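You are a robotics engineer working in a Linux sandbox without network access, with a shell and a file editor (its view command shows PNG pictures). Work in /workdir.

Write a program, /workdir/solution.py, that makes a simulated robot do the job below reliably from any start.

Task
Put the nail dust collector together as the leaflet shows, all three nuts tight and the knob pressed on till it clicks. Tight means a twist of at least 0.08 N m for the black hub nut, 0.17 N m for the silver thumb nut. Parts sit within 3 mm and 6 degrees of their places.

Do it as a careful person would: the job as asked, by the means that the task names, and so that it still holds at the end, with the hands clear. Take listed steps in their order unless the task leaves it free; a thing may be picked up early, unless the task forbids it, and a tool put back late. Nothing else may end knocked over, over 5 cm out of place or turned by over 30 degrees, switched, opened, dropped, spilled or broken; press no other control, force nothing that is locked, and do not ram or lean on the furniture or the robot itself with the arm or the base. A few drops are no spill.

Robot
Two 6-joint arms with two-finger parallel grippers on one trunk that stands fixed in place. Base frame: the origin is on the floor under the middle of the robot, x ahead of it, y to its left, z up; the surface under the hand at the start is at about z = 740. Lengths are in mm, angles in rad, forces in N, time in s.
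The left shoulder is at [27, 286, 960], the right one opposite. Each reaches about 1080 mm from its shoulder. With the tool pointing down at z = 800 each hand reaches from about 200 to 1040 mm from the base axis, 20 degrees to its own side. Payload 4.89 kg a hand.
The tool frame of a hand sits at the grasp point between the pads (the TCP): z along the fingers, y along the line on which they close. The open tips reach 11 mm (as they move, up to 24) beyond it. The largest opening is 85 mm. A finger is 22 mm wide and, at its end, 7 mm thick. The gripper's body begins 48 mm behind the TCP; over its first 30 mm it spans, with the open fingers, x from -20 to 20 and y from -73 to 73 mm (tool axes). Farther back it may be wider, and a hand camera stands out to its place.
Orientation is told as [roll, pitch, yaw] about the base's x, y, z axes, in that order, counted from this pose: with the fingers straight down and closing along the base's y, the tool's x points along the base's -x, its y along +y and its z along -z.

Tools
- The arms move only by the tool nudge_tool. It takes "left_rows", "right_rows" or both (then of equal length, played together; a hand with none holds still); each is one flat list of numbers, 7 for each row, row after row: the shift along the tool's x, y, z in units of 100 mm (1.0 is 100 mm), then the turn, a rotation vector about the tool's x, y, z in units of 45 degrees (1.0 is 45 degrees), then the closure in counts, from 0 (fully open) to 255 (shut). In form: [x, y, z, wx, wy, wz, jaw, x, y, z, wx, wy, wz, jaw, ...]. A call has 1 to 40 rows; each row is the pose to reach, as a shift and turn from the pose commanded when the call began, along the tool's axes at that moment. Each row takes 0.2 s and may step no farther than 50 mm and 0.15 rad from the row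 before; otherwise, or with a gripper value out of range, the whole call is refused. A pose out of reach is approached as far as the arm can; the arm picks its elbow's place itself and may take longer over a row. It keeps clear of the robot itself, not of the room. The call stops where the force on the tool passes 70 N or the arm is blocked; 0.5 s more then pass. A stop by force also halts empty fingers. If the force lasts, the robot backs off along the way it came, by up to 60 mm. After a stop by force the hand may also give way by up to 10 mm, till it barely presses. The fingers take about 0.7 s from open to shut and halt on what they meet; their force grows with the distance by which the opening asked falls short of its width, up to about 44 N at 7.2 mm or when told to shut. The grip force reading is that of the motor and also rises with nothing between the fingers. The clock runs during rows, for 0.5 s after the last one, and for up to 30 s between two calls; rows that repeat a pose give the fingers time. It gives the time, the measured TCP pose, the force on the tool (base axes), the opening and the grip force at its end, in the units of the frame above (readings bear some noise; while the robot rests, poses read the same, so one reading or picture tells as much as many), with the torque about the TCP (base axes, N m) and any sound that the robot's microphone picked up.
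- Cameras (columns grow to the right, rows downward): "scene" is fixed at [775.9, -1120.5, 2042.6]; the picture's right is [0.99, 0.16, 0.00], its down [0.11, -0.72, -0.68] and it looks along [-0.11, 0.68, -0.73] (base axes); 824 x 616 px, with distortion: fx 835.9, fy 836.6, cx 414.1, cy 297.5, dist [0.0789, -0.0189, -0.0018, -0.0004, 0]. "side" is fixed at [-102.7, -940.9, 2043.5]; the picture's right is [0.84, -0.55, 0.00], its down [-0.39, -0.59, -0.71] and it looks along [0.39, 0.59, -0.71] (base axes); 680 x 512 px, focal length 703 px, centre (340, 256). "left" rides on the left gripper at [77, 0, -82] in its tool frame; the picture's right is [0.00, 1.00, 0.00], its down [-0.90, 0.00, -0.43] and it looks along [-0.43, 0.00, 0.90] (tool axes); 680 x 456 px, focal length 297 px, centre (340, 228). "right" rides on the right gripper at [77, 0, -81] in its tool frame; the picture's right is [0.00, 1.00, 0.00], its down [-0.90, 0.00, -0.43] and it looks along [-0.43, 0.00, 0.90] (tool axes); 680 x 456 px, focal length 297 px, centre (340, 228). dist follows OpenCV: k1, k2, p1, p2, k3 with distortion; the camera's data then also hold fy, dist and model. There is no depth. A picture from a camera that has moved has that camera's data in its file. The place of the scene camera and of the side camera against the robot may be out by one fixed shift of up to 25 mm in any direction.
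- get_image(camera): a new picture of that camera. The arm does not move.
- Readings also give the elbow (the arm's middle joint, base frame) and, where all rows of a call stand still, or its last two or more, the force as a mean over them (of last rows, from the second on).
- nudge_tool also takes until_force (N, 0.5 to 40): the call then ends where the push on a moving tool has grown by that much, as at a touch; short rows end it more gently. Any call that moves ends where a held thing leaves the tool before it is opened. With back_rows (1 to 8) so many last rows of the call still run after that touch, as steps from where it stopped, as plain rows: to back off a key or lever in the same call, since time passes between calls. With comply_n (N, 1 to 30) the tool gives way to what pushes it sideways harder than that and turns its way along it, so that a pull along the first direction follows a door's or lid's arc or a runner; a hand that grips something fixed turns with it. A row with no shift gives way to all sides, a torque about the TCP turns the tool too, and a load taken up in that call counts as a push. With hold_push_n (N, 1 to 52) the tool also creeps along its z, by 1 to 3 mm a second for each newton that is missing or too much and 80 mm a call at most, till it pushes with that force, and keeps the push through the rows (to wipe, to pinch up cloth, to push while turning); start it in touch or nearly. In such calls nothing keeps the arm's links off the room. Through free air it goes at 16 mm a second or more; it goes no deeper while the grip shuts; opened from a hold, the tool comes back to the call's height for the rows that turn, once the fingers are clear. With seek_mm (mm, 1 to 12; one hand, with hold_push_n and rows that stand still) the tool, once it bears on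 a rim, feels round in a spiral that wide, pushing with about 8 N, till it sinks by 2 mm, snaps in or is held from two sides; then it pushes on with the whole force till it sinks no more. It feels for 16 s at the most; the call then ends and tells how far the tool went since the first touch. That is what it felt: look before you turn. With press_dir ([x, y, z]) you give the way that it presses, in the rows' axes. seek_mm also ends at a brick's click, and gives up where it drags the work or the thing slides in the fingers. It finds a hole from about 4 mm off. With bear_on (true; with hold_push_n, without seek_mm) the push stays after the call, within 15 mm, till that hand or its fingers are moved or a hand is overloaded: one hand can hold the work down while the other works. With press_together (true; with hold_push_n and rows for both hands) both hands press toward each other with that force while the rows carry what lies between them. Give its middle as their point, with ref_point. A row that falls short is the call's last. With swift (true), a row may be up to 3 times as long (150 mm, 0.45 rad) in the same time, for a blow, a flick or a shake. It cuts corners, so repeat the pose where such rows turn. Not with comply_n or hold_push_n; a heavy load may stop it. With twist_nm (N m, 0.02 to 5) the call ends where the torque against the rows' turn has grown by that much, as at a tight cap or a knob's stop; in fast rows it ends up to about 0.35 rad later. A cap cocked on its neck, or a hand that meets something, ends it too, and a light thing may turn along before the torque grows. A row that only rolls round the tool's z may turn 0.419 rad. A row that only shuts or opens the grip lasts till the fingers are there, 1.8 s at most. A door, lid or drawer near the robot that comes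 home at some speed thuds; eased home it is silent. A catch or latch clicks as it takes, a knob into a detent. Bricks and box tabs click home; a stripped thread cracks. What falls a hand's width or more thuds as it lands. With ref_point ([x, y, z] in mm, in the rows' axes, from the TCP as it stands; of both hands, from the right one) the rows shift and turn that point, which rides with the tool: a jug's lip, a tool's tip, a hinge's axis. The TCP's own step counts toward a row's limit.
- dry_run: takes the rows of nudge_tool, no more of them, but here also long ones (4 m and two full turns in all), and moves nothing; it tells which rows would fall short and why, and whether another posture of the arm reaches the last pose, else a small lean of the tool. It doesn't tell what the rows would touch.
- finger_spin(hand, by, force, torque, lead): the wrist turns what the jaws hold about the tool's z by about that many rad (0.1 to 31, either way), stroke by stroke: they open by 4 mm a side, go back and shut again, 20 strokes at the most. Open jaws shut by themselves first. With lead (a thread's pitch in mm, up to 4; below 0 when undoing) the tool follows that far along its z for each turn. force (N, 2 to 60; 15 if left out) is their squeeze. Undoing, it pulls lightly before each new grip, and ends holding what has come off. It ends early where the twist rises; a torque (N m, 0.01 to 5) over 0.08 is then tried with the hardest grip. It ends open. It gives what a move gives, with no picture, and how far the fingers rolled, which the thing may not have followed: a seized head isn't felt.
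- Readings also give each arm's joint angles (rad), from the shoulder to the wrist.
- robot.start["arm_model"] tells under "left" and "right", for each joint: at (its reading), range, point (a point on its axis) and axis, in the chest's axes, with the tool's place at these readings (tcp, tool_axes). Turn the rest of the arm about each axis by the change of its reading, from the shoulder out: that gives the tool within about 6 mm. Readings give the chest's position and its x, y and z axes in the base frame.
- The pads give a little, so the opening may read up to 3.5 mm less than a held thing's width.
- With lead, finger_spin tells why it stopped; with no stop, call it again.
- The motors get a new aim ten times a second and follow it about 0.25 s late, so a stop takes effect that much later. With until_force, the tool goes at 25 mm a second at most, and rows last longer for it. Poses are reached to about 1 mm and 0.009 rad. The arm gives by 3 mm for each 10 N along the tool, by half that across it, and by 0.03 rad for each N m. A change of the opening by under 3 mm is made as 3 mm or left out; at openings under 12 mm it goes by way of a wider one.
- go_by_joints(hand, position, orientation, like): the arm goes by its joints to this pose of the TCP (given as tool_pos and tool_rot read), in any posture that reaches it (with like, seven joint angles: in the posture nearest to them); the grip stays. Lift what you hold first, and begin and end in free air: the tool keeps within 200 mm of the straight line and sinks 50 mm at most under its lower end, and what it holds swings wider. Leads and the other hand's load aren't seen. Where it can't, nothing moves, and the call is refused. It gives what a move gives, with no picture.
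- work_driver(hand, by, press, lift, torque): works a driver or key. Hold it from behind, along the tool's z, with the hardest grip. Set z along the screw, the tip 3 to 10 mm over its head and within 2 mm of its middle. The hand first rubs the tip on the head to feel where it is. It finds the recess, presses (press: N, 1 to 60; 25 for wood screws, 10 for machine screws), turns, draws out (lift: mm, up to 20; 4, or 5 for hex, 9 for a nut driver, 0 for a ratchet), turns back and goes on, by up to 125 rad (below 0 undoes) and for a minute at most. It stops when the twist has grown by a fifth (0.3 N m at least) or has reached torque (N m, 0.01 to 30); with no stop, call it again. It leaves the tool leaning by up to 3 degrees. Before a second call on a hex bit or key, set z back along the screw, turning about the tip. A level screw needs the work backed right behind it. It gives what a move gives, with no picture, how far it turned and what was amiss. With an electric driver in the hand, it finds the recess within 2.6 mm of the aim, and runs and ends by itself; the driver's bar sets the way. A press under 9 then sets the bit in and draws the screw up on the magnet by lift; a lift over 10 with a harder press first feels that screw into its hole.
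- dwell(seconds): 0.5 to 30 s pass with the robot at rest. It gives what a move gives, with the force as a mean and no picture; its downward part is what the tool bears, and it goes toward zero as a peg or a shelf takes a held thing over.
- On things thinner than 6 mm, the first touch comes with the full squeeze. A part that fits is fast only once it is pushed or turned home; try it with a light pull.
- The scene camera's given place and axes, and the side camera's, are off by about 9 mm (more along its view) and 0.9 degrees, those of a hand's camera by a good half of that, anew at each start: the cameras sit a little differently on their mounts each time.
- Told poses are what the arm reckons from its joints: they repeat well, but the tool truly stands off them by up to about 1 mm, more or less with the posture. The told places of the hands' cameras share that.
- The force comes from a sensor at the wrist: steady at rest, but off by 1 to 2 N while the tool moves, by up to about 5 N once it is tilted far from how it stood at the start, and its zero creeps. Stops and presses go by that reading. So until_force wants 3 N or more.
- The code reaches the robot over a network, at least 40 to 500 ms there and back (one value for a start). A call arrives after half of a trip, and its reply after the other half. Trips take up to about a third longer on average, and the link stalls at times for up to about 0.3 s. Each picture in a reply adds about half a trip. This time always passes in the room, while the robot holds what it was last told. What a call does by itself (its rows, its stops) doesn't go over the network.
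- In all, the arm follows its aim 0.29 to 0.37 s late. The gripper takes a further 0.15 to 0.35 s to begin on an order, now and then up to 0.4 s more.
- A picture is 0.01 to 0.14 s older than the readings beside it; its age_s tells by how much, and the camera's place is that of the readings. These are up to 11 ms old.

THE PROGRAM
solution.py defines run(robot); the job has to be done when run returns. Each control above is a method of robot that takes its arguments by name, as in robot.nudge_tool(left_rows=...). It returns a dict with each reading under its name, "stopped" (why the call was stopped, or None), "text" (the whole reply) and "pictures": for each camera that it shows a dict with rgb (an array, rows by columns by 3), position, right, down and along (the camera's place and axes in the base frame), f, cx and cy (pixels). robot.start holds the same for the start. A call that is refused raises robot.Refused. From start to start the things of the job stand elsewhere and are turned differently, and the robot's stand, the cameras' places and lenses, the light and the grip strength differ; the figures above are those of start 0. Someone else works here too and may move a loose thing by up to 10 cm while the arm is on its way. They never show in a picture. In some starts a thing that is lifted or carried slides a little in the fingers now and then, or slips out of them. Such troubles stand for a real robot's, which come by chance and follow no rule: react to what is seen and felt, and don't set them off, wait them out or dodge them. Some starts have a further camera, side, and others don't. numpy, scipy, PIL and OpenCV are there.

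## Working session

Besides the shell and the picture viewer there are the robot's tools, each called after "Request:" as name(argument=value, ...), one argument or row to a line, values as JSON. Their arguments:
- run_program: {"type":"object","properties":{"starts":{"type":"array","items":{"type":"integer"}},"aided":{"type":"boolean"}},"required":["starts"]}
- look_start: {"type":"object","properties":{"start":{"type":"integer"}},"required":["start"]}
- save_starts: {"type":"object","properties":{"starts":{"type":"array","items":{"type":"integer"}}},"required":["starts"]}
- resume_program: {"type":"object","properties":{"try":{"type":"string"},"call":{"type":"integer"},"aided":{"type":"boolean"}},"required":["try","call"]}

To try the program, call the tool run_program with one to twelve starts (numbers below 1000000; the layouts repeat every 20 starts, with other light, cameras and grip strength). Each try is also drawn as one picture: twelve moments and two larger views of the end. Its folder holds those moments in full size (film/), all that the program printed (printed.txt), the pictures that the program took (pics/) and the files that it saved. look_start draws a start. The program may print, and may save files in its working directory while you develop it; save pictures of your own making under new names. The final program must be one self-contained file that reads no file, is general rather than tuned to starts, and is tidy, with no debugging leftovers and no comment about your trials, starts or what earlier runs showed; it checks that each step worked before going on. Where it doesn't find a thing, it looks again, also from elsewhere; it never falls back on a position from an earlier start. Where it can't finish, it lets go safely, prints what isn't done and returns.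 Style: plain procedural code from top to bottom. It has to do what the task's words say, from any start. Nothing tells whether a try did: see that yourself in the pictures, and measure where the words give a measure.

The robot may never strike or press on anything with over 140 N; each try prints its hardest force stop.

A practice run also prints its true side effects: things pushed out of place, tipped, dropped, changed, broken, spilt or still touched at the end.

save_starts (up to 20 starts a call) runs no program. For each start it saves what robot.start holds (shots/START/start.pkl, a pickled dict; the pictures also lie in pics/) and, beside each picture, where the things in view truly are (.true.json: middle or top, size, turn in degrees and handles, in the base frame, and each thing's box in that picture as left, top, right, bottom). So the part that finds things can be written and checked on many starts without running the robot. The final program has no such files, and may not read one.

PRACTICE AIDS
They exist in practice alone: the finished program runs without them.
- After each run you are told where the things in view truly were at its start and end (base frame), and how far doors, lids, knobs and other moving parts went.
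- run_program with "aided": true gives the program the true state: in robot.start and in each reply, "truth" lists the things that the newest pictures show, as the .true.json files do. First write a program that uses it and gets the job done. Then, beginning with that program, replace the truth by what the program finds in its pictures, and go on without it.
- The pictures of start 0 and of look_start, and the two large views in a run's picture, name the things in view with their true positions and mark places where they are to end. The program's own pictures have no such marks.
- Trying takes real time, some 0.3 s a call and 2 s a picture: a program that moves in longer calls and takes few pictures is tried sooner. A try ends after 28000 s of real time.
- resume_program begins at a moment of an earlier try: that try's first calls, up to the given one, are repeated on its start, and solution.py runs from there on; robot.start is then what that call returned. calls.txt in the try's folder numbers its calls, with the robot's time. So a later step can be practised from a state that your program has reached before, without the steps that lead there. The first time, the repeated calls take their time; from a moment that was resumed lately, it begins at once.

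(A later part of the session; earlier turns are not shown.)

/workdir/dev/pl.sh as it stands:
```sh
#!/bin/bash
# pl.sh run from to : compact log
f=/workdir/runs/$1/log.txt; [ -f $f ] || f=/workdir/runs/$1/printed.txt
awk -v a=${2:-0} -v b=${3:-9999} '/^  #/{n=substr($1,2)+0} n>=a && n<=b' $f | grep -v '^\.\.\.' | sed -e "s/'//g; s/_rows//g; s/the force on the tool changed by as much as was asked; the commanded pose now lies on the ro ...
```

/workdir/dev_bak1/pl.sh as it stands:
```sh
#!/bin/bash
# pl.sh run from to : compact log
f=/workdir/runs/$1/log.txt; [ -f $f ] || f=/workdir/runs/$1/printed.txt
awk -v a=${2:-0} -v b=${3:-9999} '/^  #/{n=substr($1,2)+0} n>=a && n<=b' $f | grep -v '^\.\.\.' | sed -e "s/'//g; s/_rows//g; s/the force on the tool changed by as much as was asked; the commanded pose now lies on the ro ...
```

Request:
run_program(
  starts=[60,62,63,66,69,71,72,73,74,85,64,79],
  aided=true,
)

```text
start 60: the program ran to its end; ended at 841 s after 355 calls; force stops 0; side effects: none; picture: runs/011_start60/film.png
truly, at the start (base frame, mm): collector housing middle [646.0, 42.0, 784.0], turned -84.0 degrees; fan motor middle [527.0, -129.0, 768.0], turned -153.0 degrees; fan wheel middle [650.0, -150.0, 756.0], turned -90.0 degrees; pleated filter middle [722.0, 329.0, 758.0], turned -92.0 degrees; grille middle [566.0, 333.0, 757.0], turned -92.0 degrees; wrist pad middle [733.0, -165.0, 764.0], turned -90.0 degrees; black hub nut middle [528.0, -233.0, 754.0], turned 29.0 degrees; silver thumb nut middle [617.0, -274.0, 755.0], turned 148.0 degrees; silver thumb nut middle [653.0, -353.0, 747.0], turned 109.0 degrees; speed knob middle [561.0, -282.0, 756.0], turned -86.0 degrees; parts board middle [644.0, 331.0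, 744.0], turned -92.0 degrees; parts board middle [630.0, -185.0, 744.0], turned -90.0 degrees; dust collector leaflet middle [924.0, 179.0, 873.0], turned -91.0 degrees; purple towel middle [668.0, 564.0, 763.0], its own corners [[590.0, 628.0, 743.0], [662.0, 511.0, 742.0], [779.0, 507.0, 743.0], [633.0, 646.0, 751.0]], 25% lying open
truly, at the end (base frame, mm): collector housing middle [646.0, 42.0, 784.0], turned -84.0 degrees; fan motor middle [673.0, 45.0, 768.0], turned -176.0 degrees; fan wheel middle [673.0, 44.0, 770.0], turned -22.0 degrees; pleated filter middle [673.0, 44.0, 804.0], turned -84.0 degrees; grille middle [673.0, 44.0, 823.0], turned -84.0 degrees; wrist pad middle [573.0, 58.0, 803.0], turned 96.0 degrees; black hub nut middle [673.0, 45.0, 785.0], turned 27.0 degrees; silver thumb nut middle [681.0, -33.0, 824.0], turned 127.0 degrees; silver thumb nut middle [665.0, 122.0, 824.0], turned 96.0 degrees; speed knob middle [583.0, -31.0, 803.0], turned -81.0 degrees; purple towel middle [668.0, 564.0, 763.0], its own corners [[590.0, 628.0, 743.0], [662.0, 511.0, 742.0], [779.0, 507.0, 743.0], [633.0, 646.0, 751.0]], 25% lying open; parts board middle [644.0, 331.0, 744.0], turned -92.0 degrees; parts board middle [630.0, -185.0, 744.0], turned -90.0 degrees
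#49 t101 motor: fitted
#74 t152 fan: fitted
#126 t291 hub nut: fitted
#154 t352 filter: fitted
#181 t407 grille: fitted
#230 t550 thumb nut: fitted
#288 t703 thumb nut: fitted
#321 t765 knob: fitted
#354 t836 pad: fitted
#354 t836 The dust collector is put together.
#355 t841 real 4429 cpu 28

start 62: the program ran to its end; ended at 1092 s after 466 calls; force stops 0; side effects: none; picture: runs/011_start62/film.png
truly, at the start (base frame, mm): collector housing middle [654.0, 105.0, 784.0], turned 163.0 degrees; fan motor middle [595.0, -73.0, 768.0], turned -90.0 degrees; fan wheel middle [700.0, -100.0, 756.0], turned -90.0 degrees; pleated filter middle [788.0, 345.0, 758.0], turned -90.0 degrees; grille middle [632.0, 345.0, 757.0], turned -90.0 degrees; wrist pad middle [783.0, -115.0, 764.0], turned -90.0 degrees; black hub nut middle [612.0, -124.0, 754.0], turned -29.0 degrees; silver thumb nut middle [671.0, -188.0, 755.0], turned 48.0 degrees; silver thumb nut middle [712.0, -303.0, 747.0], turned 159.0 degrees; speed knob middle [582.0, -186.0, 756.0], turned -166.0 degrees; parts board middle [710.0, 345.0, 744.0], turned -90.0 degrees; parts board middle [680.0, -135.0, 744.0], turned -90.0 degrees; dust collector leaflet middle [980.0, 105.0, 873.0], turned -90.0 degrees
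truly, at the end (base frame, mm): collector housing middle [654.0, 105.0, 784.0], turned 163.0 degrees; fan motor middle [646.0, 79.0, 768.0], turned -108.0 degrees; fan wheel middle [646.0, 79.0, 770.0], turned -21.0 degrees; pleated filter middle [646.0, 79.0, 804.0], turned -17.0 degrees; grille middle [646.0, 79.0, 823.0], turned -17.0 degrees; wrist pad middle [698.0, 165.0, 803.0], turned 163.0 degrees; black hub nut middle [646.0, 79.0, 785.0], turned -32.0 degrees; silver thumb nut middle [720.0, 56.0, 824.0], turned 20.0 degrees; silver thumb nut middle [571.0, 102.0, 824.0], turned 152.0 degrees; speed knob middle [611.0, 191.0, 803.0], turned -92.0 degrees; purple towel middle [718.0, 614.0, 763.0], its own corners [[640.0, 678.0, 743.0], [712.0, 561.0, 742.0], [829.0, 557.0, 743.0], [683.0, 696.0, 751.0]], 25% lying open; parts board middle [710.0, 345.0, 744.0], turned -90.0 degrees
#39 t86 motor: it slipped out of the fingers
#56 t119 motor: fitted
#82 t177 fan: fitted
#131 t312 hub nut: fitted
#159 t374 filter: fitted
#172 t406 grille: the fingers shut to 0.0 mm
#206 t473 grille: fitted
#263 t635 thumb nut: fitted
#339 t841 thumb nut: fitted
#375 t910 knob: fitted
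#427 t1004 pad: it would not go in
#465 t1086 pad: fitted
#465 t1086 The dust collector is put together.
#466 t1092 real 5109 cpu 41

start 63: the program ran to its end; ended at 811 s after 385 calls; force stops 0; side effects: none; picture: runs/011_start63/film.png
truly, at the start (base frame, mm): collector housing middle [670.0, -4.0, 784.0], turned 4.0 degrees; fan motor middle [597.0, -184.0, 768.0], turned 101.0 degrees; fan wheel middle [700.0, -200.0, 756.0], turned -90.0 degrees; pleated filter middle [787.0, 268.0, 758.0], turned -89.0 degrees; grille middle [623.0, 286.0, 757.0], turned -100.0 degrees; wrist pad middle [783.0, -215.0, 764.0], turned -90.0 degrees; black hub nut middle [595.0, -240.0, 754.0], turned 90.0 degrees; silver thumb nut middle [660.0, -327.0, 755.0], turned -141.0 degrees; silver thumb nut middle [697.0, -388.0, 747.0], turned -138.0 degrees; speed knob middle [582.0, -285.0, 756.0], turned 96.0 degrees; parts board middle [680.0, -235.0, 744.0], turned -90.0 degrees; parts board middle [709.0, 267.0, 744.0], turned -89.0 degrees
truly, at the end (base frame, mm): collector housing middle [669.0, -4.0, 784.0], turned 4.0 degrees; fan motor middle [668.0, 22.0, 768.0], turned 92.0 degrees; fan wheel middle [668.0, 23.0, 770.0], turned -153.0 degrees; pleated filter middle [669.0, 22.0, 804.0], turned -176.0 degrees; grille middle [668.0, 23.0, 823.0], turned -176.0 degrees; wrist pad middle [650.0, -77.0, 803.0], turned -176.0 degrees; black hub nut middle [668.0, 22.0, 785.0], turned 79.0 degrees; silver thumb nut middle [746.0, 28.0, 824.0], turned -150.0 degrees; silver thumb nut middle [590.0, 17.0, 824.0], turned -153.0 degrees; speed knob middle [740.0, -70.0, 803.0], turned 10.0 degrees; purple towel middle [718.0, 514.0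, 763.0], its own corners [[640.0, 578.0, 743.0], [712.0, 461.0, 742.0], [829.0, 457.0, 743.0], [684.0, 596.0, 751.0]], 25% lying open; parts board middle [709.0, 267.0, 744.0], turned -89.0 degrees; parts board middle [680.0, -235.0, 744.0], turned -90.0 degrees
#73 t148 motor: fitted
#98 t193 fan: fitted
#151 t319 hub nut: fitted
#179 t373 filter: fitted
#206 t421 grille: fitted
#265 t562 thumb nut: fitted
#324 t704 thumb nut: fitted
#357 t758 knob: fitted
#384 t806 pad: fitted
#384 t806 The dust collector is put together.
#385 t810 real 4253 cpu 41

start 66: the program ran to its end; ended at 787 s after 364 calls; force stops 0; side effects: none; picture: runs/011_start66/film.png
truly, at the start (base frame, mm): collector housing middle [694.0, -41.0, 784.0], turned -85.0 degrees; fan motor middle [645.0, -223.0, 768.0], turned -90.0 degrees; fan wheel middle [732.0, -247.0, 756.0], turned -177.0 degrees; pleated filter middle [827.0, 205.0, 758.0], turned -88.0 degrees; grille middle [648.0, 168.0, 757.0], turned 178.0 degrees; wrist pad middle [835.0, -224.0, 764.0], turned -86.0 degrees; black hub nut middle [620.0, -306.0, 754.0], turned -135.0 degrees; silver thumb nut middle [705.0, -353.0, 755.0], turned 90.0 degrees; silver thumb nut middle [778.0, -357.0, 755.0], turned 57.0 degrees; speed knob middle [645.0, -353.0, 756.0], turned 90.0 degrees; parts board middle [749.0, 202.0, 744.0], turned -88.0 degrees; parts board middle [730.0, -285.0, 744.0], turned -90.0 degrees
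truly, at the end (base frame, mm): collector housing middle [694.0, -41.0, 784.0], turned -85.0 degrees; fan motor middle [721.0, -38.0, 768.0], turned -86.0 degrees; fan wheel middle [720.0, -38.0, 770.0], turned 141.0 degrees; pleated filter middle [722.0, -39.0, 804.0], turned -85.0 degrees; grille middle [721.0, -38.0, 823.0], turned 96.0 degrees; wrist pad middle [622.0, -23.0, 803.0], turned -84.0 degrees; black hub nut middle [721.0, -38.0, 785.0], turned -139.0 degrees; silver thumb nut middle [728.0, -116.0, 824.0], turned 80.0 degrees; silver thumb nut middle [714.0, 39.0, 824.0], turned 46.0 degrees; speed knob middle [631.0, -113.0, 803.0], turned 96.0 degrees; purple towel middle [768.0, 464.0, 763.0], its own corners [[690.0, 528.0, 743.0], [762.0, 411.0, 742.0], [879.0, 407.0, 743.0], [734.0, 546.0, 751.0]], 25% lying open; parts board middle [730.0, -285.0, 744.0], turned -90.0 degrees
#49 t93 motor: fitted
#61 t115 fan: it slipped out of the fingers
#89 t164 fan: fitted
#137 t289 hub nut: fitted
#165 t344 filter: fitted
#192 t393 grille: fitted
#245 t529 thumb nut: fitted
#303 t677 thumb nut: fitted
#336 t733 knob: fitted
#363 t782 pad: fitted
#363 t782 The dust collector is put together.
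#364 t786 real 3982 cpu 30

start 69: the program ran to its end; ended at 824 s after 369 calls; force stops 0; side effects: none; picture: runs/011_start69/film.png
truly, at the start (base frame, mm): collector housing middle [684.0, -1.0, 784.0], turned 101.0 degrees; fan motor middle [611.0, -170.0, 768.0], turned -96.0 degrees; fan wheel middle [700.0, -200.0, 756.0], turned -90.0 degrees; pleated filter middle [786.0, 257.0, 758.0], turned -91.0 degrees; grille middle [598.0, 293.0, 757.0], turned -115.0 degrees; wrist pad middle [783.0, -215.0, 764.0], turned -90.0 degrees; black hub nut middle [595.0, -240.0, 754.0], turned 90.0 degrees; silver thumb nut middle [681.0, -291.0, 755.0], turned 96.0 degrees; silver thumb nut middle [782.0, -316.0, 755.0], turned -149.0 degrees; speed knob middle [602.0, -324.0, 756.0], turned 76.0 degrees; parts board middle [708.0, 259.0, 744.0], turned -91.0 degrees; parts board middle [680.0, -235.0, 744.0], turned -90.0 degrees; purple towel middle [718.0, 514.0, 763.0], its own corners [[640.0, 578.0, 743.0], [712.0, 461.0, 742.0], [829.0, 457.0, 743.0], [683.0, 596.0, 751.0]], 25% lying open; dust collector leaflet middle [987.0, 20.0, 873.0], turned -88.0 degrees
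truly, at the end (base frame, mm): collector housing middle [682.0, -1.0, 784.0], turned 101.0 degrees; fan motor middle [656.0, -6.0, 768.0], turned -81.0 degrees; fan wheel middle [656.0, -6.0, 770.0], turned -118.0 degrees; pleated filter middle [656.0, -6.0, 804.0], turned -79.0 degrees; grille middle [655.0, -5.0, 823.0], turned -79.0 degrees; wrist pad middle [757.0, -12.0, 803.0], turned -79.0 degrees; black hub nut middle [656.0, -6.0, 785.0], turned 85.0 degrees; silver thumb nut middle [670.0, -82.0, 824.0], turned 52.0 degrees; silver thumb nut middle [641.0, 71.0, 824.0], turned 159.0 degrees; speed knob middle [739.0, 77.0, 803.0], turned 87.0 degrees; purple towel middle [718.0, 514.0, 763.0], its own corners [[640.0, 578.0, 743.0], [712.0, 461.0, 742.0], [829.0, 457.0, 743.0], [683.0, 596.0, 751.0]], 25% lying open; parts board middle [680.0, -235.0, 744.0], turned -90.0 degrees; parts board middle [708.0, 259.0, 744.0], turned -91.0 degrees
#49 t94 motor: fitted
#74 t139 fan: fitted
#126 t268 hub nut: fitted
#154 t325 filter: fitted
#181 t377 grille: fitted
#234 t518 thumb nut: fitted
#308 t711 thumb nut: fitted
#341 t770 knob: fitted
#368 t819 pad: fitted
#368 t819 The dust collector is put together.
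#369 t824 real 4210 cpu 36

start 71: the program ran to its end; ended at 832 s after 392 calls; force stops 0; side effects: none; picture: runs/011_start71/film.png
truly, at the start (base frame, mm): collector housing middle [599.0, 38.0, 784.0], turned -94.0 degrees; fan motor middle [545.0, -123.0, 768.0], turned -90.0 degrees; fan wheel middle [650.0, -150.0, 756.0], turned -90.0 degrees; pleated filter middle [730.0, 277.0, 758.0], turned -89.0 degrees; grille middle [517.0, 298.0, 757.0], turned 88.0 degrees; wrist pad middle [733.0, -165.0, 764.0], turned -90.0 degrees; black hub nut middle [614.0, -303.0, 751.0], turned -6.0 degrees; silver thumb nut middle [600.0, -243.0, 755.0], turned 44.0 degrees; silver thumb nut middle [693.0, -272.0, 755.0], turned 43.0 degrees; speed knob middle [536.0, -186.0, 756.0], turned -91.0 degrees; parts board middle [652.0, 276.0, 744.0], turned -89.0 degrees; parts board middle [630.0, -185.0, 744.0], turned -90.0 degrees; dust collector leaflet middle [936.0, 64.0, 873.0], turned -90.0 degrees; purple towel middle [668.0, 564.0, 763.0], its own corners [[590.0, 628.0, 743.0], [662.0, 511.0, 742.0], [779.0, 507.0, 743.0], [634.0, 646.0, 751.0]], 25% lying open
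truly, at the end (base frame, mm): collector housing middle [599.0, 38.0, 784.0], turned -94.0 degrees; fan motor middle [626.0, 37.0, 768.0], turned -95.0 degrees; fan wheel middle [626.0, 36.0, 770.0], turned -119.0 degrees; pleated filter middle [626.0, 37.0, 804.0], turned -94.0 degrees; grille middle [626.0, 37.0, 823.0], turned 86.0 degrees; wrist pad middle [530.0, 68.0, 803.0], turned 86.0 degrees; black hub nut middle [626.0, 37.0, 785.0], turned -106.0 degrees; silver thumb nut middle [621.0, -41.0, 824.0], turned 41.0 degrees; silver thumb nut middle [631.0, 114.0, 824.0], turned 34.0 degrees; speed knob middle [525.0, -23.0, 803.0], turned -94.0 degrees; purple towel middle [668.0, 564.0, 763.0], its own corners [[590.0, 628.0, 743.0], [662.0, 511.0, 742.0], [779.0, 507.0, 743.0], [634.0, 646.0, 751.0]], 25% lying open; parts board middle [652.0, 276.0, 744.0], turned -89.0 degrees; parts board middle [630.0, -185.0, 744.0], turned -90.0 degrees
#49 t90 motor: fitted
#74 t134 fan: fitted
#147 t312 hub nut: fitted
#175 t365 filter: fitted
#202 t414 grille: fitted
#260 t556 thumb nut: fitted
#269 t577 thumb nut: the fingers shut to 0.0 mm
#331 t724 thumb nut: fitted
#363 t776 knob: fitted
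#391 t827 pad: fitted
#391 t827 The dust collector is put together.
#392 t832 real 4334 cpu 31

start 72: the program ran to its end; ended at 728 s after 301 calls; force stops 0; side effects: pressed on wallx+ with the arm or base; picture: runs/011_start72/film.png
truly, at the start (base frame, mm): collector housing middle [691.0, 55.0, 784.0], turned 107.0 degrees; fan motor middle [645.0, -123.0, 768.0], turned -90.0 degrees; fan wheel middle [750.0, -150.0, 756.0], turned -90.0 degrees; pleated filter middle [861.0, 381.0, 758.0], turned 177.0 degrees; grille middle [672.0, 341.0, 757.0], turned 89.0 degrees; wrist pad middle [833.0, -165.0, 764.0], turned -90.0 degrees; black hub nut middle [648.0, -208.0, 754.0], turned 166.0 degrees; silver thumb nut middle [703.0, -229.0, 755.0], turned 90.0 degrees; silver thumb nut middle [778.0, -337.0, 747.0], turned -79.0 degrees; speed knob middle [645.0, -253.0, 756.0], turned 90.0 degrees; parts board middle [730.0, -185.0, 744.0], turned -90.0 degrees; parts board middle [755.0, 323.0, 744.0], turned -89.0 degrees
truly, at the end (base frame, mm): collector housing middle [690.0, 55.0, 784.0], turned 106.0 degrees; fan motor middle [664.0, 48.0, 768.0], turned -75.0 degrees; fan wheel middle [664.0, 48.0, 770.0], turned -156.0 degrees; pleated filter middle [664.0, 47.0, 804.0], turned 106.0 degrees; grille middle [663.0, 47.0, 823.0], turned 106.0 degrees; wrist pad middle [833.0, -165.0, 764.0], turned -90.0 degrees; black hub nut middle [664.0, 48.0, 785.0], turned 134.0 degrees; silver thumb nut middle [685.0, -27.0, 824.0], turned 79.0 degrees; silver thumb nut middle [778.0, -337.0, 747.0], turned -79.0 degrees; speed knob middle [645.0, -253.0, 756.0], turned 90.0 degrees; purple towel middle [768.0, 564.0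, 763.0], its own corners [[690.0, 628.0, 743.0], [762.0, 511.0, 742.0], [879.0, 507.0, 743.0], [733.0, 646.0, 751.0]], 25% lying open; parts board middle [755.0, 323.0, 744.0], turned -89.0 degrees
#49 t96 motor: fitted
#74 t146 fan: fitted
#123 t278 hub nut: fitted
#151 t338 filter: fitted
#178 t391 grille: fitted
#231 t531 thumb nut: fitted
#235 t542 thumb nut: stopped in row 8 (left hand): the arm was blocked (forearm on something outside); the commanded pose is now the measured one
#240 t556 thumb nut: stopped in row 8 (left hand): the arm was blocked (forearm on something outside); the commanded pose is now the measured one
#245 t570 thumb nut: stopped in row 8 (left hand): the arm was blocked (forearm on something outside); the commanded pose is now the measured one
#250 t584 thumb nut: stopped in row 8 (left hand): the arm was blocked (forearm on something outside); the commanded pose is now the measured one
#255 t598 thumb nut: stopped in row 8 (left hand): the arm was blocked (forearm on something outside); the commanded pose is now the measured one
#260 t612 thumb nut: stopped in row 8 (left hand): the arm was blocked (forearm on something outside); the commanded pose is now the measured one
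#265 t626 thumb nut: stopped in row 8 (left hand): the arm was blocked (forearm on something outside); the commanded pose is now the measured one
#270 t640 thumb nut: stopped in row 8 (left hand): the arm was blocked (forearm on something outside); the commanded pose is now the measured one
#275 t654 thumb nut: stopped in row 8 (left hand): the arm was blocked; the commanded pose is now the measured one
#280 t668 thumb nut: stopped in row 8 (left hand): the arm was blocked (forearm on something outside); the commanded pose is now the measured one
#285 t682 thumb nut: stopped in row 8 (left hand): the arm was blocked (forearm on something outside); the commanded pose is now the measured one
#290 t696 thumb nut: stopped in row 8 (left hand): the arm was blocked (forearm on something outside); the commanded pose is now the measured one
#295 t711 thumb nut: stopped in row 8 (left hand): the arm was blocked (forearm on something outside); the commanded pose is now the measured one
#300 t726 thumb nut: stopped in row 8 (left hand): the arm was blocked (forearm on something outside); the commanded pose is now the measured one
#300 t726 Stopped: the thumb nut could not be fitted: stopped in row 8 (left hand): the arm was blocked (forearm on something outside); the commanded pose is now the measured one.  Not done: thumb nut, knob, pad
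#301 t728 real 3093 cpu 30

start 73: the program ran to its end; ended at 716 s after 348 calls; force stops 0; side effects: none; picture: runs/011_start73/film.png
truly, at the start (base frame, mm): collector housing middle [539.0, 51.0, 784.0], turned 86.0 degrees; fan motor middle [545.0, -123.0, 768.0], turned -90.0 degrees; fan wheel middle [650.0, -150.0, 756.0], turned -90.0 degrees; pleated filter middle [723.0, 314.0, 758.0], turned -85.0 degrees; grille middle [568.0, 301.0, 757.0], turned -85.0 degrees; wrist pad middle [733.0, -165.0, 764.0], turned -90.0 degrees; black hub nut middle [533.0, -177.0, 754.0], turned 124.0 degrees; silver thumb nut middle [605.0, -253.0, 755.0], turned 90.0 degrees; silver thumb nut middle [699.0, -279.0, 755.0], turned 171.0 degrees; speed knob middle [529.0, -286.0, 756.0], turned -151.0 degrees; parts board middle [630.0, -185.0, 744.0], turned -90.0 degrees; parts board middle [645.0, 308.0, 744.0], turned -85.0 degrees
truly, at the end (base frame, mm): collector housing middle [537.0, 50.0, 784.0], turned 86.0 degrees; fan motor middle [510.0, 52.0, 768.0], turned -95.0 degrees; fan wheel middle [510.0, 52.0, 770.0], turned -119.0 degrees; pleated filter middle [511.0, 52.0, 804.0], turned -94.0 degrees; grille middle [510.0, 52.0, 823.0], turned -94.0 degrees; wrist pad middle [607.0, 21.0, 803.0], turned 86.0 degrees; black hub nut middle [510.0, 52.0, 785.0], turned 134.0 degrees; silver thumb nut middle [516.0, 130.0, 824.0], turned 15.0 degrees; silver thumb nut middle [505.0, -26.0, 824.0], turned 154.0 degrees; speed knob middle [612.0, 111.0, 803.0], turned -156.0 degrees; purple towel middle [668.0, 564.0, 763.0], its own corners [[590.0, 628.0, 743.0], [662.0, 511.0, 742.0], [779.0, 507.0, 743.0], [634.0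, 646.0, 751.0]], 25% lying open; parts board middle [645.0, 308.0, 744.0], turned -85.0 degrees; parts board middle [630.0, -185.0, 744.0], turned -90.0 degrees
#49 t85 motor: fitted
#74 t128 fan: fitted
#122 t247 hub nut: fitted
#150 t299 filter: fitted
#177 t345 grille: fitted
#231 t482 thumb nut: fitted
#283 t609 thumb nut: fitted
#319 t664 knob: fitted
#347 t712 pad: fitted
#347 t712 The dust collector is put together.
#348 t716 real 3845 cpu 27

start 74: the program ran to its end; ended at 758 s after 356 calls; force stops 0; side effects: none; picture: runs/011_start74/film.png
truly, at the start (base frame, mm): collector housing middle [599.0, 96.0, 784.0], turned -86.0 degrees; fan motor middle [545.0, -73.0, 768.0], turned -90.0 degrees; fan wheel middle [650.0, -100.0, 756.0], turned -90.0 degrees; pleated filter middle [736.0, 363.0, 758.0], turned -90.0 degrees; grille middle [535.0, 445.0, 757.0], turned 8.0 degrees; wrist pad middle [733.0, -115.0, 764.0], turned -90.0 degrees; black hub nut middle [545.0, -140.0, 754.0], turned 90.0 degrees; silver thumb nut middle [616.0, -217.0, 755.0], turned -18.0 degrees; silver thumb nut middle [720.0, -229.0, 755.0], turned -161.0 degrees; speed knob middle [545.0, -203.0, 756.0], turned 90.0 degrees; parts board middle [630.0, -135.0, 744.0], turned -90.0 degrees; parts board middle [658.0, 363.0, 744.0], turned -90.0 degrees; dust collector leaflet middle [930.0, 105.0, 873.0], turned -90.0 degrees
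truly, at the end (base frame, mm): collector housing middle [599.0, 96.0, 784.0], turned -86.0 degrees; fan motor middle [626.0, 98.0, 768.0], turned -87.0 degrees; fan wheel middle [626.0, 98.0, 770.0], turned -22.0 degrees; pleated filter middle [627.0, 98.0, 804.0], turned -86.0 degrees; grille middle [627.0, 98.0, 823.0], turned 94.0 degrees; wrist pad middle [526.0, 115.0, 803.0], turned -86.0 degrees; black hub nut middle [626.0, 98.0, 785.0], turned 86.0 degrees; silver thumb nut middle [620.0, 176.0, 824.0], turned -27.0 degrees; silver thumb nut middle [632.0, 20.0, 824.0], turned -178.0 degrees; speed knob middle [534.0, 25.0, 803.0], turned 95.0 degrees; parts board middle [658.0, 363.0, 744.0], turned -90.0 degrees; purple towel middle [668.0, 614.0, 763.0], its own corners [[590.0, 678.0, 743.0], [662.0, 561.0, 742.0], [779.0, 557.0, 743.0], [634.0, 696.0, 751.0]], 25% lying open; parts board middle [630.0, -135.0, 744.0], turned -90.0 degrees
#49 t89 motor: fitted
#74 t134 fan: fitted
#83 t155 hub nut: the fingers shut to 0.0 mm
#139 t287 hub nut: fitted
#167 t341 filter: fitted
#194 t393 grille: fitted
#244 t525 thumb nut: fitted
#296 t652 thumb nut: fitted
#328 t705 knob: fitted
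#355 t753 pad: fitted
#355 t753 The dust collector is put together.
#356 t758 real 3812 cpu 28

start 85: the program ran to its end; ended at 899 s after 435 calls; force stops 0; side effects: none; picture: runs/011_start85/film.png
truly, at the start (base frame, mm): collector housing middle [631.0, 61.0, 784.0], turned -11.0 degrees; fan motor middle [522.0, -117.0, 768.0], turned -90.0 degrees; fan wheel middle [650.0, -150.0, 756.0], turned -90.0 degrees; pleated filter middle [734.0, 302.0, 758.0], turned -91.0 degrees; grille middle [519.0, 325.0, 757.0], turned -39.0 degrees; wrist pad middle [733.0, -165.0, 764.0], turned -90.0 degrees; black hub nut middle [547.0, -304.0, 751.0], turned -5.0 degrees; silver thumb nut middle [605.0, -253.0, 755.0], turned 90.0 degrees; silver thumb nut middle [737.0, -345.0, 747.0], turned -127.0 degrees; speed knob middle [615.0, -298.0, 753.0], turned 77.0 degrees; parts board middle [656.0, 304.0, 744.0], turned -91.0 degrees; parts board middle [630.0, -185.0, 744.0], turned -90.0 degrees; purple towel middle [668.0, 564.0, 763.0], its own corners [[590.0, 628.0, 743.0], [662.0, 511.0, 742.0], [779.0, 507.0, 743.0], [633.0, 646.0, 751.0]], 25% lying open; dust collector leaflet middle [916.0, -48.0, 873.0], turned -89.0 degrees
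truly, at the end (base frame, mm): collector housing middle [630.0, 61.0, 784.0], turned -11.0 degrees; fan motor middle [635.0, 87.0, 768.0], turned -102.0 degrees; fan wheel middle [635.0, 87.0, 770.0], turned -160.0 degrees; pleated filter middle [635.0, 88.0, 804.0], turned -11.0 degrees; grille middle [635.0, 88.0, 823.0], turned -11.0 degrees; wrist pad middle [594.0, -4.0, 803.0], turned -11.0 degrees; black hub nut middle [635.0, 87.0, 785.0], turned -78.0 degrees; silver thumb nut middle [712.0, 73.0, 824.0], turned 61.0 degrees; silver thumb nut middle [559.0, 102.0, 824.0], turned 157.0 degrees; speed knob middle [682.0, -20.0, 803.0], turned -115.0 degrees; purple towel middle [668.0, 564.0, 763.0], its own corners [[590.0, 628.0, 743.0], [662.0, 511.0, 742.0], [779.0, 507.0, 743.0], [633.0, 646.0, 751.0]], 25% lying open; parts board middle [656.0, 304.0, 744.0], turned -91.0 degrees; parts board middle [630.0, -185.0, 744.0], turned -90.0 degrees
#39 t73 motor: it slipped out of the fingers
#56 t102 motor: fitted
#82 t147 fan: fitted
#154 t317 hub nut: fitted
#182 t369 filter: fitted
#209 t415 grille: fitted
#268 t555 thumb nut: fitted
#350 t750 thumb nut: fitted
#406 t845 knob: fitted
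#434 t895 pad: fitted
#434 t895 The dust collector is put together.
#435 t899 real 4367 cpu 45

start 64: the program ran to its end; ended at 882 s after 367 calls; force stops 0; side effects: none; picture: runs/011_start64/film.png
truly, at the start (base frame, mm): collector housing middle [699.0, 156.0, 784.0], turned -101.0 degrees; fan motor middle [617.0, -80.0, 768.0], turned -58.0 degrees; fan wheel middle [750.0, -50.0, 756.0], turned -90.0 degrees; pleated filter middle [838.0, 395.0, 758.0], turned -90.0 degrees; grille middle [632.0, 408.0, 757.0], turned -134.0 degrees; wrist pad middle [871.0, -75.0, 763.0], turned -113.0 degrees; black hub nut middle [625.0, -151.0, 754.0], turned -158.0 degrees; silver thumb nut middle [722.0, -170.0, 755.0], turned -43.0 degrees; silver thumb nut middle [799.0, -168.0, 755.0], turned 11.0 degrees; speed knob middle [633.0, -205.0, 748.0], turned 66.0 degrees; parts board middle [730.0, -85.0, 744.0], turned -90.0 degrees; parts board middle [760.0, 395.0, 744.0], turned -90.0 degrees
truly, at the end (base frame, mm): collector housing middle [698.0, 155.0, 784.0], turned -101.0 degrees; fan motor middle [725.0, 150.0, 768.0], turned -103.0 degrees; fan wheel middle [724.0, 150.0, 770.0], turned -153.0 degrees; pleated filter middle [725.0, 149.0, 804.0], turned -102.0 degrees; grille middle [724.0, 149.0, 823.0], turned -102.0 degrees; wrist pad middle [633.0, 192.0, 803.0], turned -101.0 degrees; black hub nut middle [725.0, 150.0, 785.0], turned -160.0 degrees; silver thumb nut middle [740.0, 227.0, 824.0], turned -53.0 degrees; silver thumb nut middle [709.0, 74.0, 824.0], turned 1.0 degrees; speed knob middle [617.0, 104.0, 803.0], turned 145.0 degrees; parts board middle [760.0, 395.0, 744.0], turned -90.0 degrees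; purple towel middle [768.0, 664.0, 763.0], its own corners [[690.0, 728.0, 743.0], [762.0, 611.0, 742.0], [879.0, 607.0, 743.0], [734.0, 746.0, 751.0]], 25% lying open
#49 t103 motor: fitted
#74 t152 fan: fitted
#123 t287 hub nut: fitted
#151 t347 filter: fitted
#178 t404 grille: fitted
#228 t550 thumb nut: fitted
#277 t690 thumb nut: fitted
#313 t760 knob: fitted
#366 t876 pad: fitted
#366 t876 The dust collector is put together.
#367 t882 real 4384 cpu 30

start 79: the program ran to its end; ended at 874 s after 385 calls; force stops 0; side effects: pressed on wallx+ with the arm or base; picture: runs/011_start79/film.png
truly, at the start (base frame, mm): collector housing middle [627.0, -5.0, 784.0], turned 99.0 degrees; fan motor middle [595.0, -173.0, 768.0], turned -90.0 degrees; fan wheel middle [700.0, -200.0, 756.0], turned -90.0 degrees; pleated filter middle [776.0, 245.0, 758.0], turned -91.0 degrees; grille middle [616.0, 279.0, 757.0], turned 97.0 degrees; wrist pad middle [783.0, -215.0, 764.0], turned -90.0 degrees; black hub nut middle [595.0, -240.0, 754.0], turned 90.0 degrees; silver thumb nut middle [655.0, -303.0, 755.0], turned 90.0 degrees; silver thumb nut middle [762.0, -325.0, 755.0], turned 109.0 degrees; speed knob middle [574.0, -349.0, 753.0], turned 169.0 degrees; parts board middle [698.0, 247.0, 744.0], turned -91.0 degrees; parts board middle [680.0, -235.0, 744.0], turned -90.0 degrees
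truly, at the end (base frame, mm): collector housing middle [627.0, -5.0, 784.0], turned 99.0 degrees; fan motor middle [600.0, -9.0, 768.0], turned -83.0 degrees; fan wheel middle [600.0, -9.0, 770.0], turned -116.0 degrees; pleated filter middle [601.0, -9.0, 804.0], turned -81.0 degrees; grille middle [600.0, -9.0, 823.0], turned 99.0 degrees; wrist pad middle [783.0, -215.0, 764.0], turned -90.0 degrees; black hub nut middle [600.0, -9.0, 785.0], turned 89.0 degrees; silver thumb nut middle [612.0, -87.0, 824.0], turned 84.0 degrees; silver thumb nut middle [762.0, -325.0, 755.0], turned 109.0 degrees; speed knob middle [574.0, -349.0, 753.0], turned 169.0 degrees; purple towel middle [718.0, 514.0, 763.0], its own corners [[640.0, 578.0, 743.0], [712.0, 461.0, 742.0], [829.0, 457.0, 743.0], [683.0, 596.0, 751.0]], 25% lying open; parts board middle [680.0, -235.0, 744.0], turned -90.0 degrees; parts board middle [698.0, 247.0, 744.0], turned -91.0 degrees
#49 t91 motor: fitted
#74 t136 fan: fitted
#122 t261 hub nut: fitted
#150 t316 filter: fitted
#177 t366 grille: fitted
#229 t502 thumb nut: fitted
#241 t531 thumb nut: stopped in row 15 (left hand): the arm was blocked; the commanded pose is now the measured one
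#252 t556 thumb nut: stopped in row 14 (left hand): the arm was blocked; the commanded pose is now the measured one
#263 t583 thumb nut: stopped in row 17 (left hand): the arm was blocked (forearm on something outside); the commanded pose is now the measured one
#274 t612 thumb nut: stopped in row 17 (left hand): the arm was blocked (forearm on something outside); the commanded pose is now the measured one
#285 t637 thumb nut: stopped in row 14 (left hand): the arm was blocked; the commanded pose is now the measured one
#296 t663 thumb nut: stopped in row 15 (left hand): the arm was blocked; the commanded pose is now the measured one
#307 t688 thumb nut: stopped in row 15 (left hand): the arm was blocked; the commanded pose is now the measured one
#318 t717 thumb nut: stopped in row 17 (left hand): the arm was blocked (forearm on something outside); the commanded pose is now the measured one
#329 t742 thumb nut: stopped in row 15 (left hand): the arm was blocked (forearm on something outside); the commanded pose is now the measured one
#340 t769 thumb nut: stopped in row 14 (left hand): the arm was blocked; the commanded pose is now the measured one
#351 t794 thumb nut: stopped in row 14 (left hand): the arm was blocked (forearm on something outside); the commanded pose is now the measured one
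#362 t820 thumb nut: stopped in row 15 (left hand): the arm was blocked; the commanded pose is now the measured one
#373 t846 thumb nut: stopped in row 15 (left hand): the arm was blocked; the commanded pose is now the measured one
#384 t872 thumb nut: stopped in row 17 (left hand): the arm was blocked (forearm on something outside); the commanded pose is now the measured one
#384 t872 Stopped: the thumb nut could not be fitted: stopped in row 17 (left hand): the arm was blocked (forearm on something outside); the commanded pose is now the measured one.  Not done: thumb nut, knob, pad
#385 t874 real 3626 cpu 81
```

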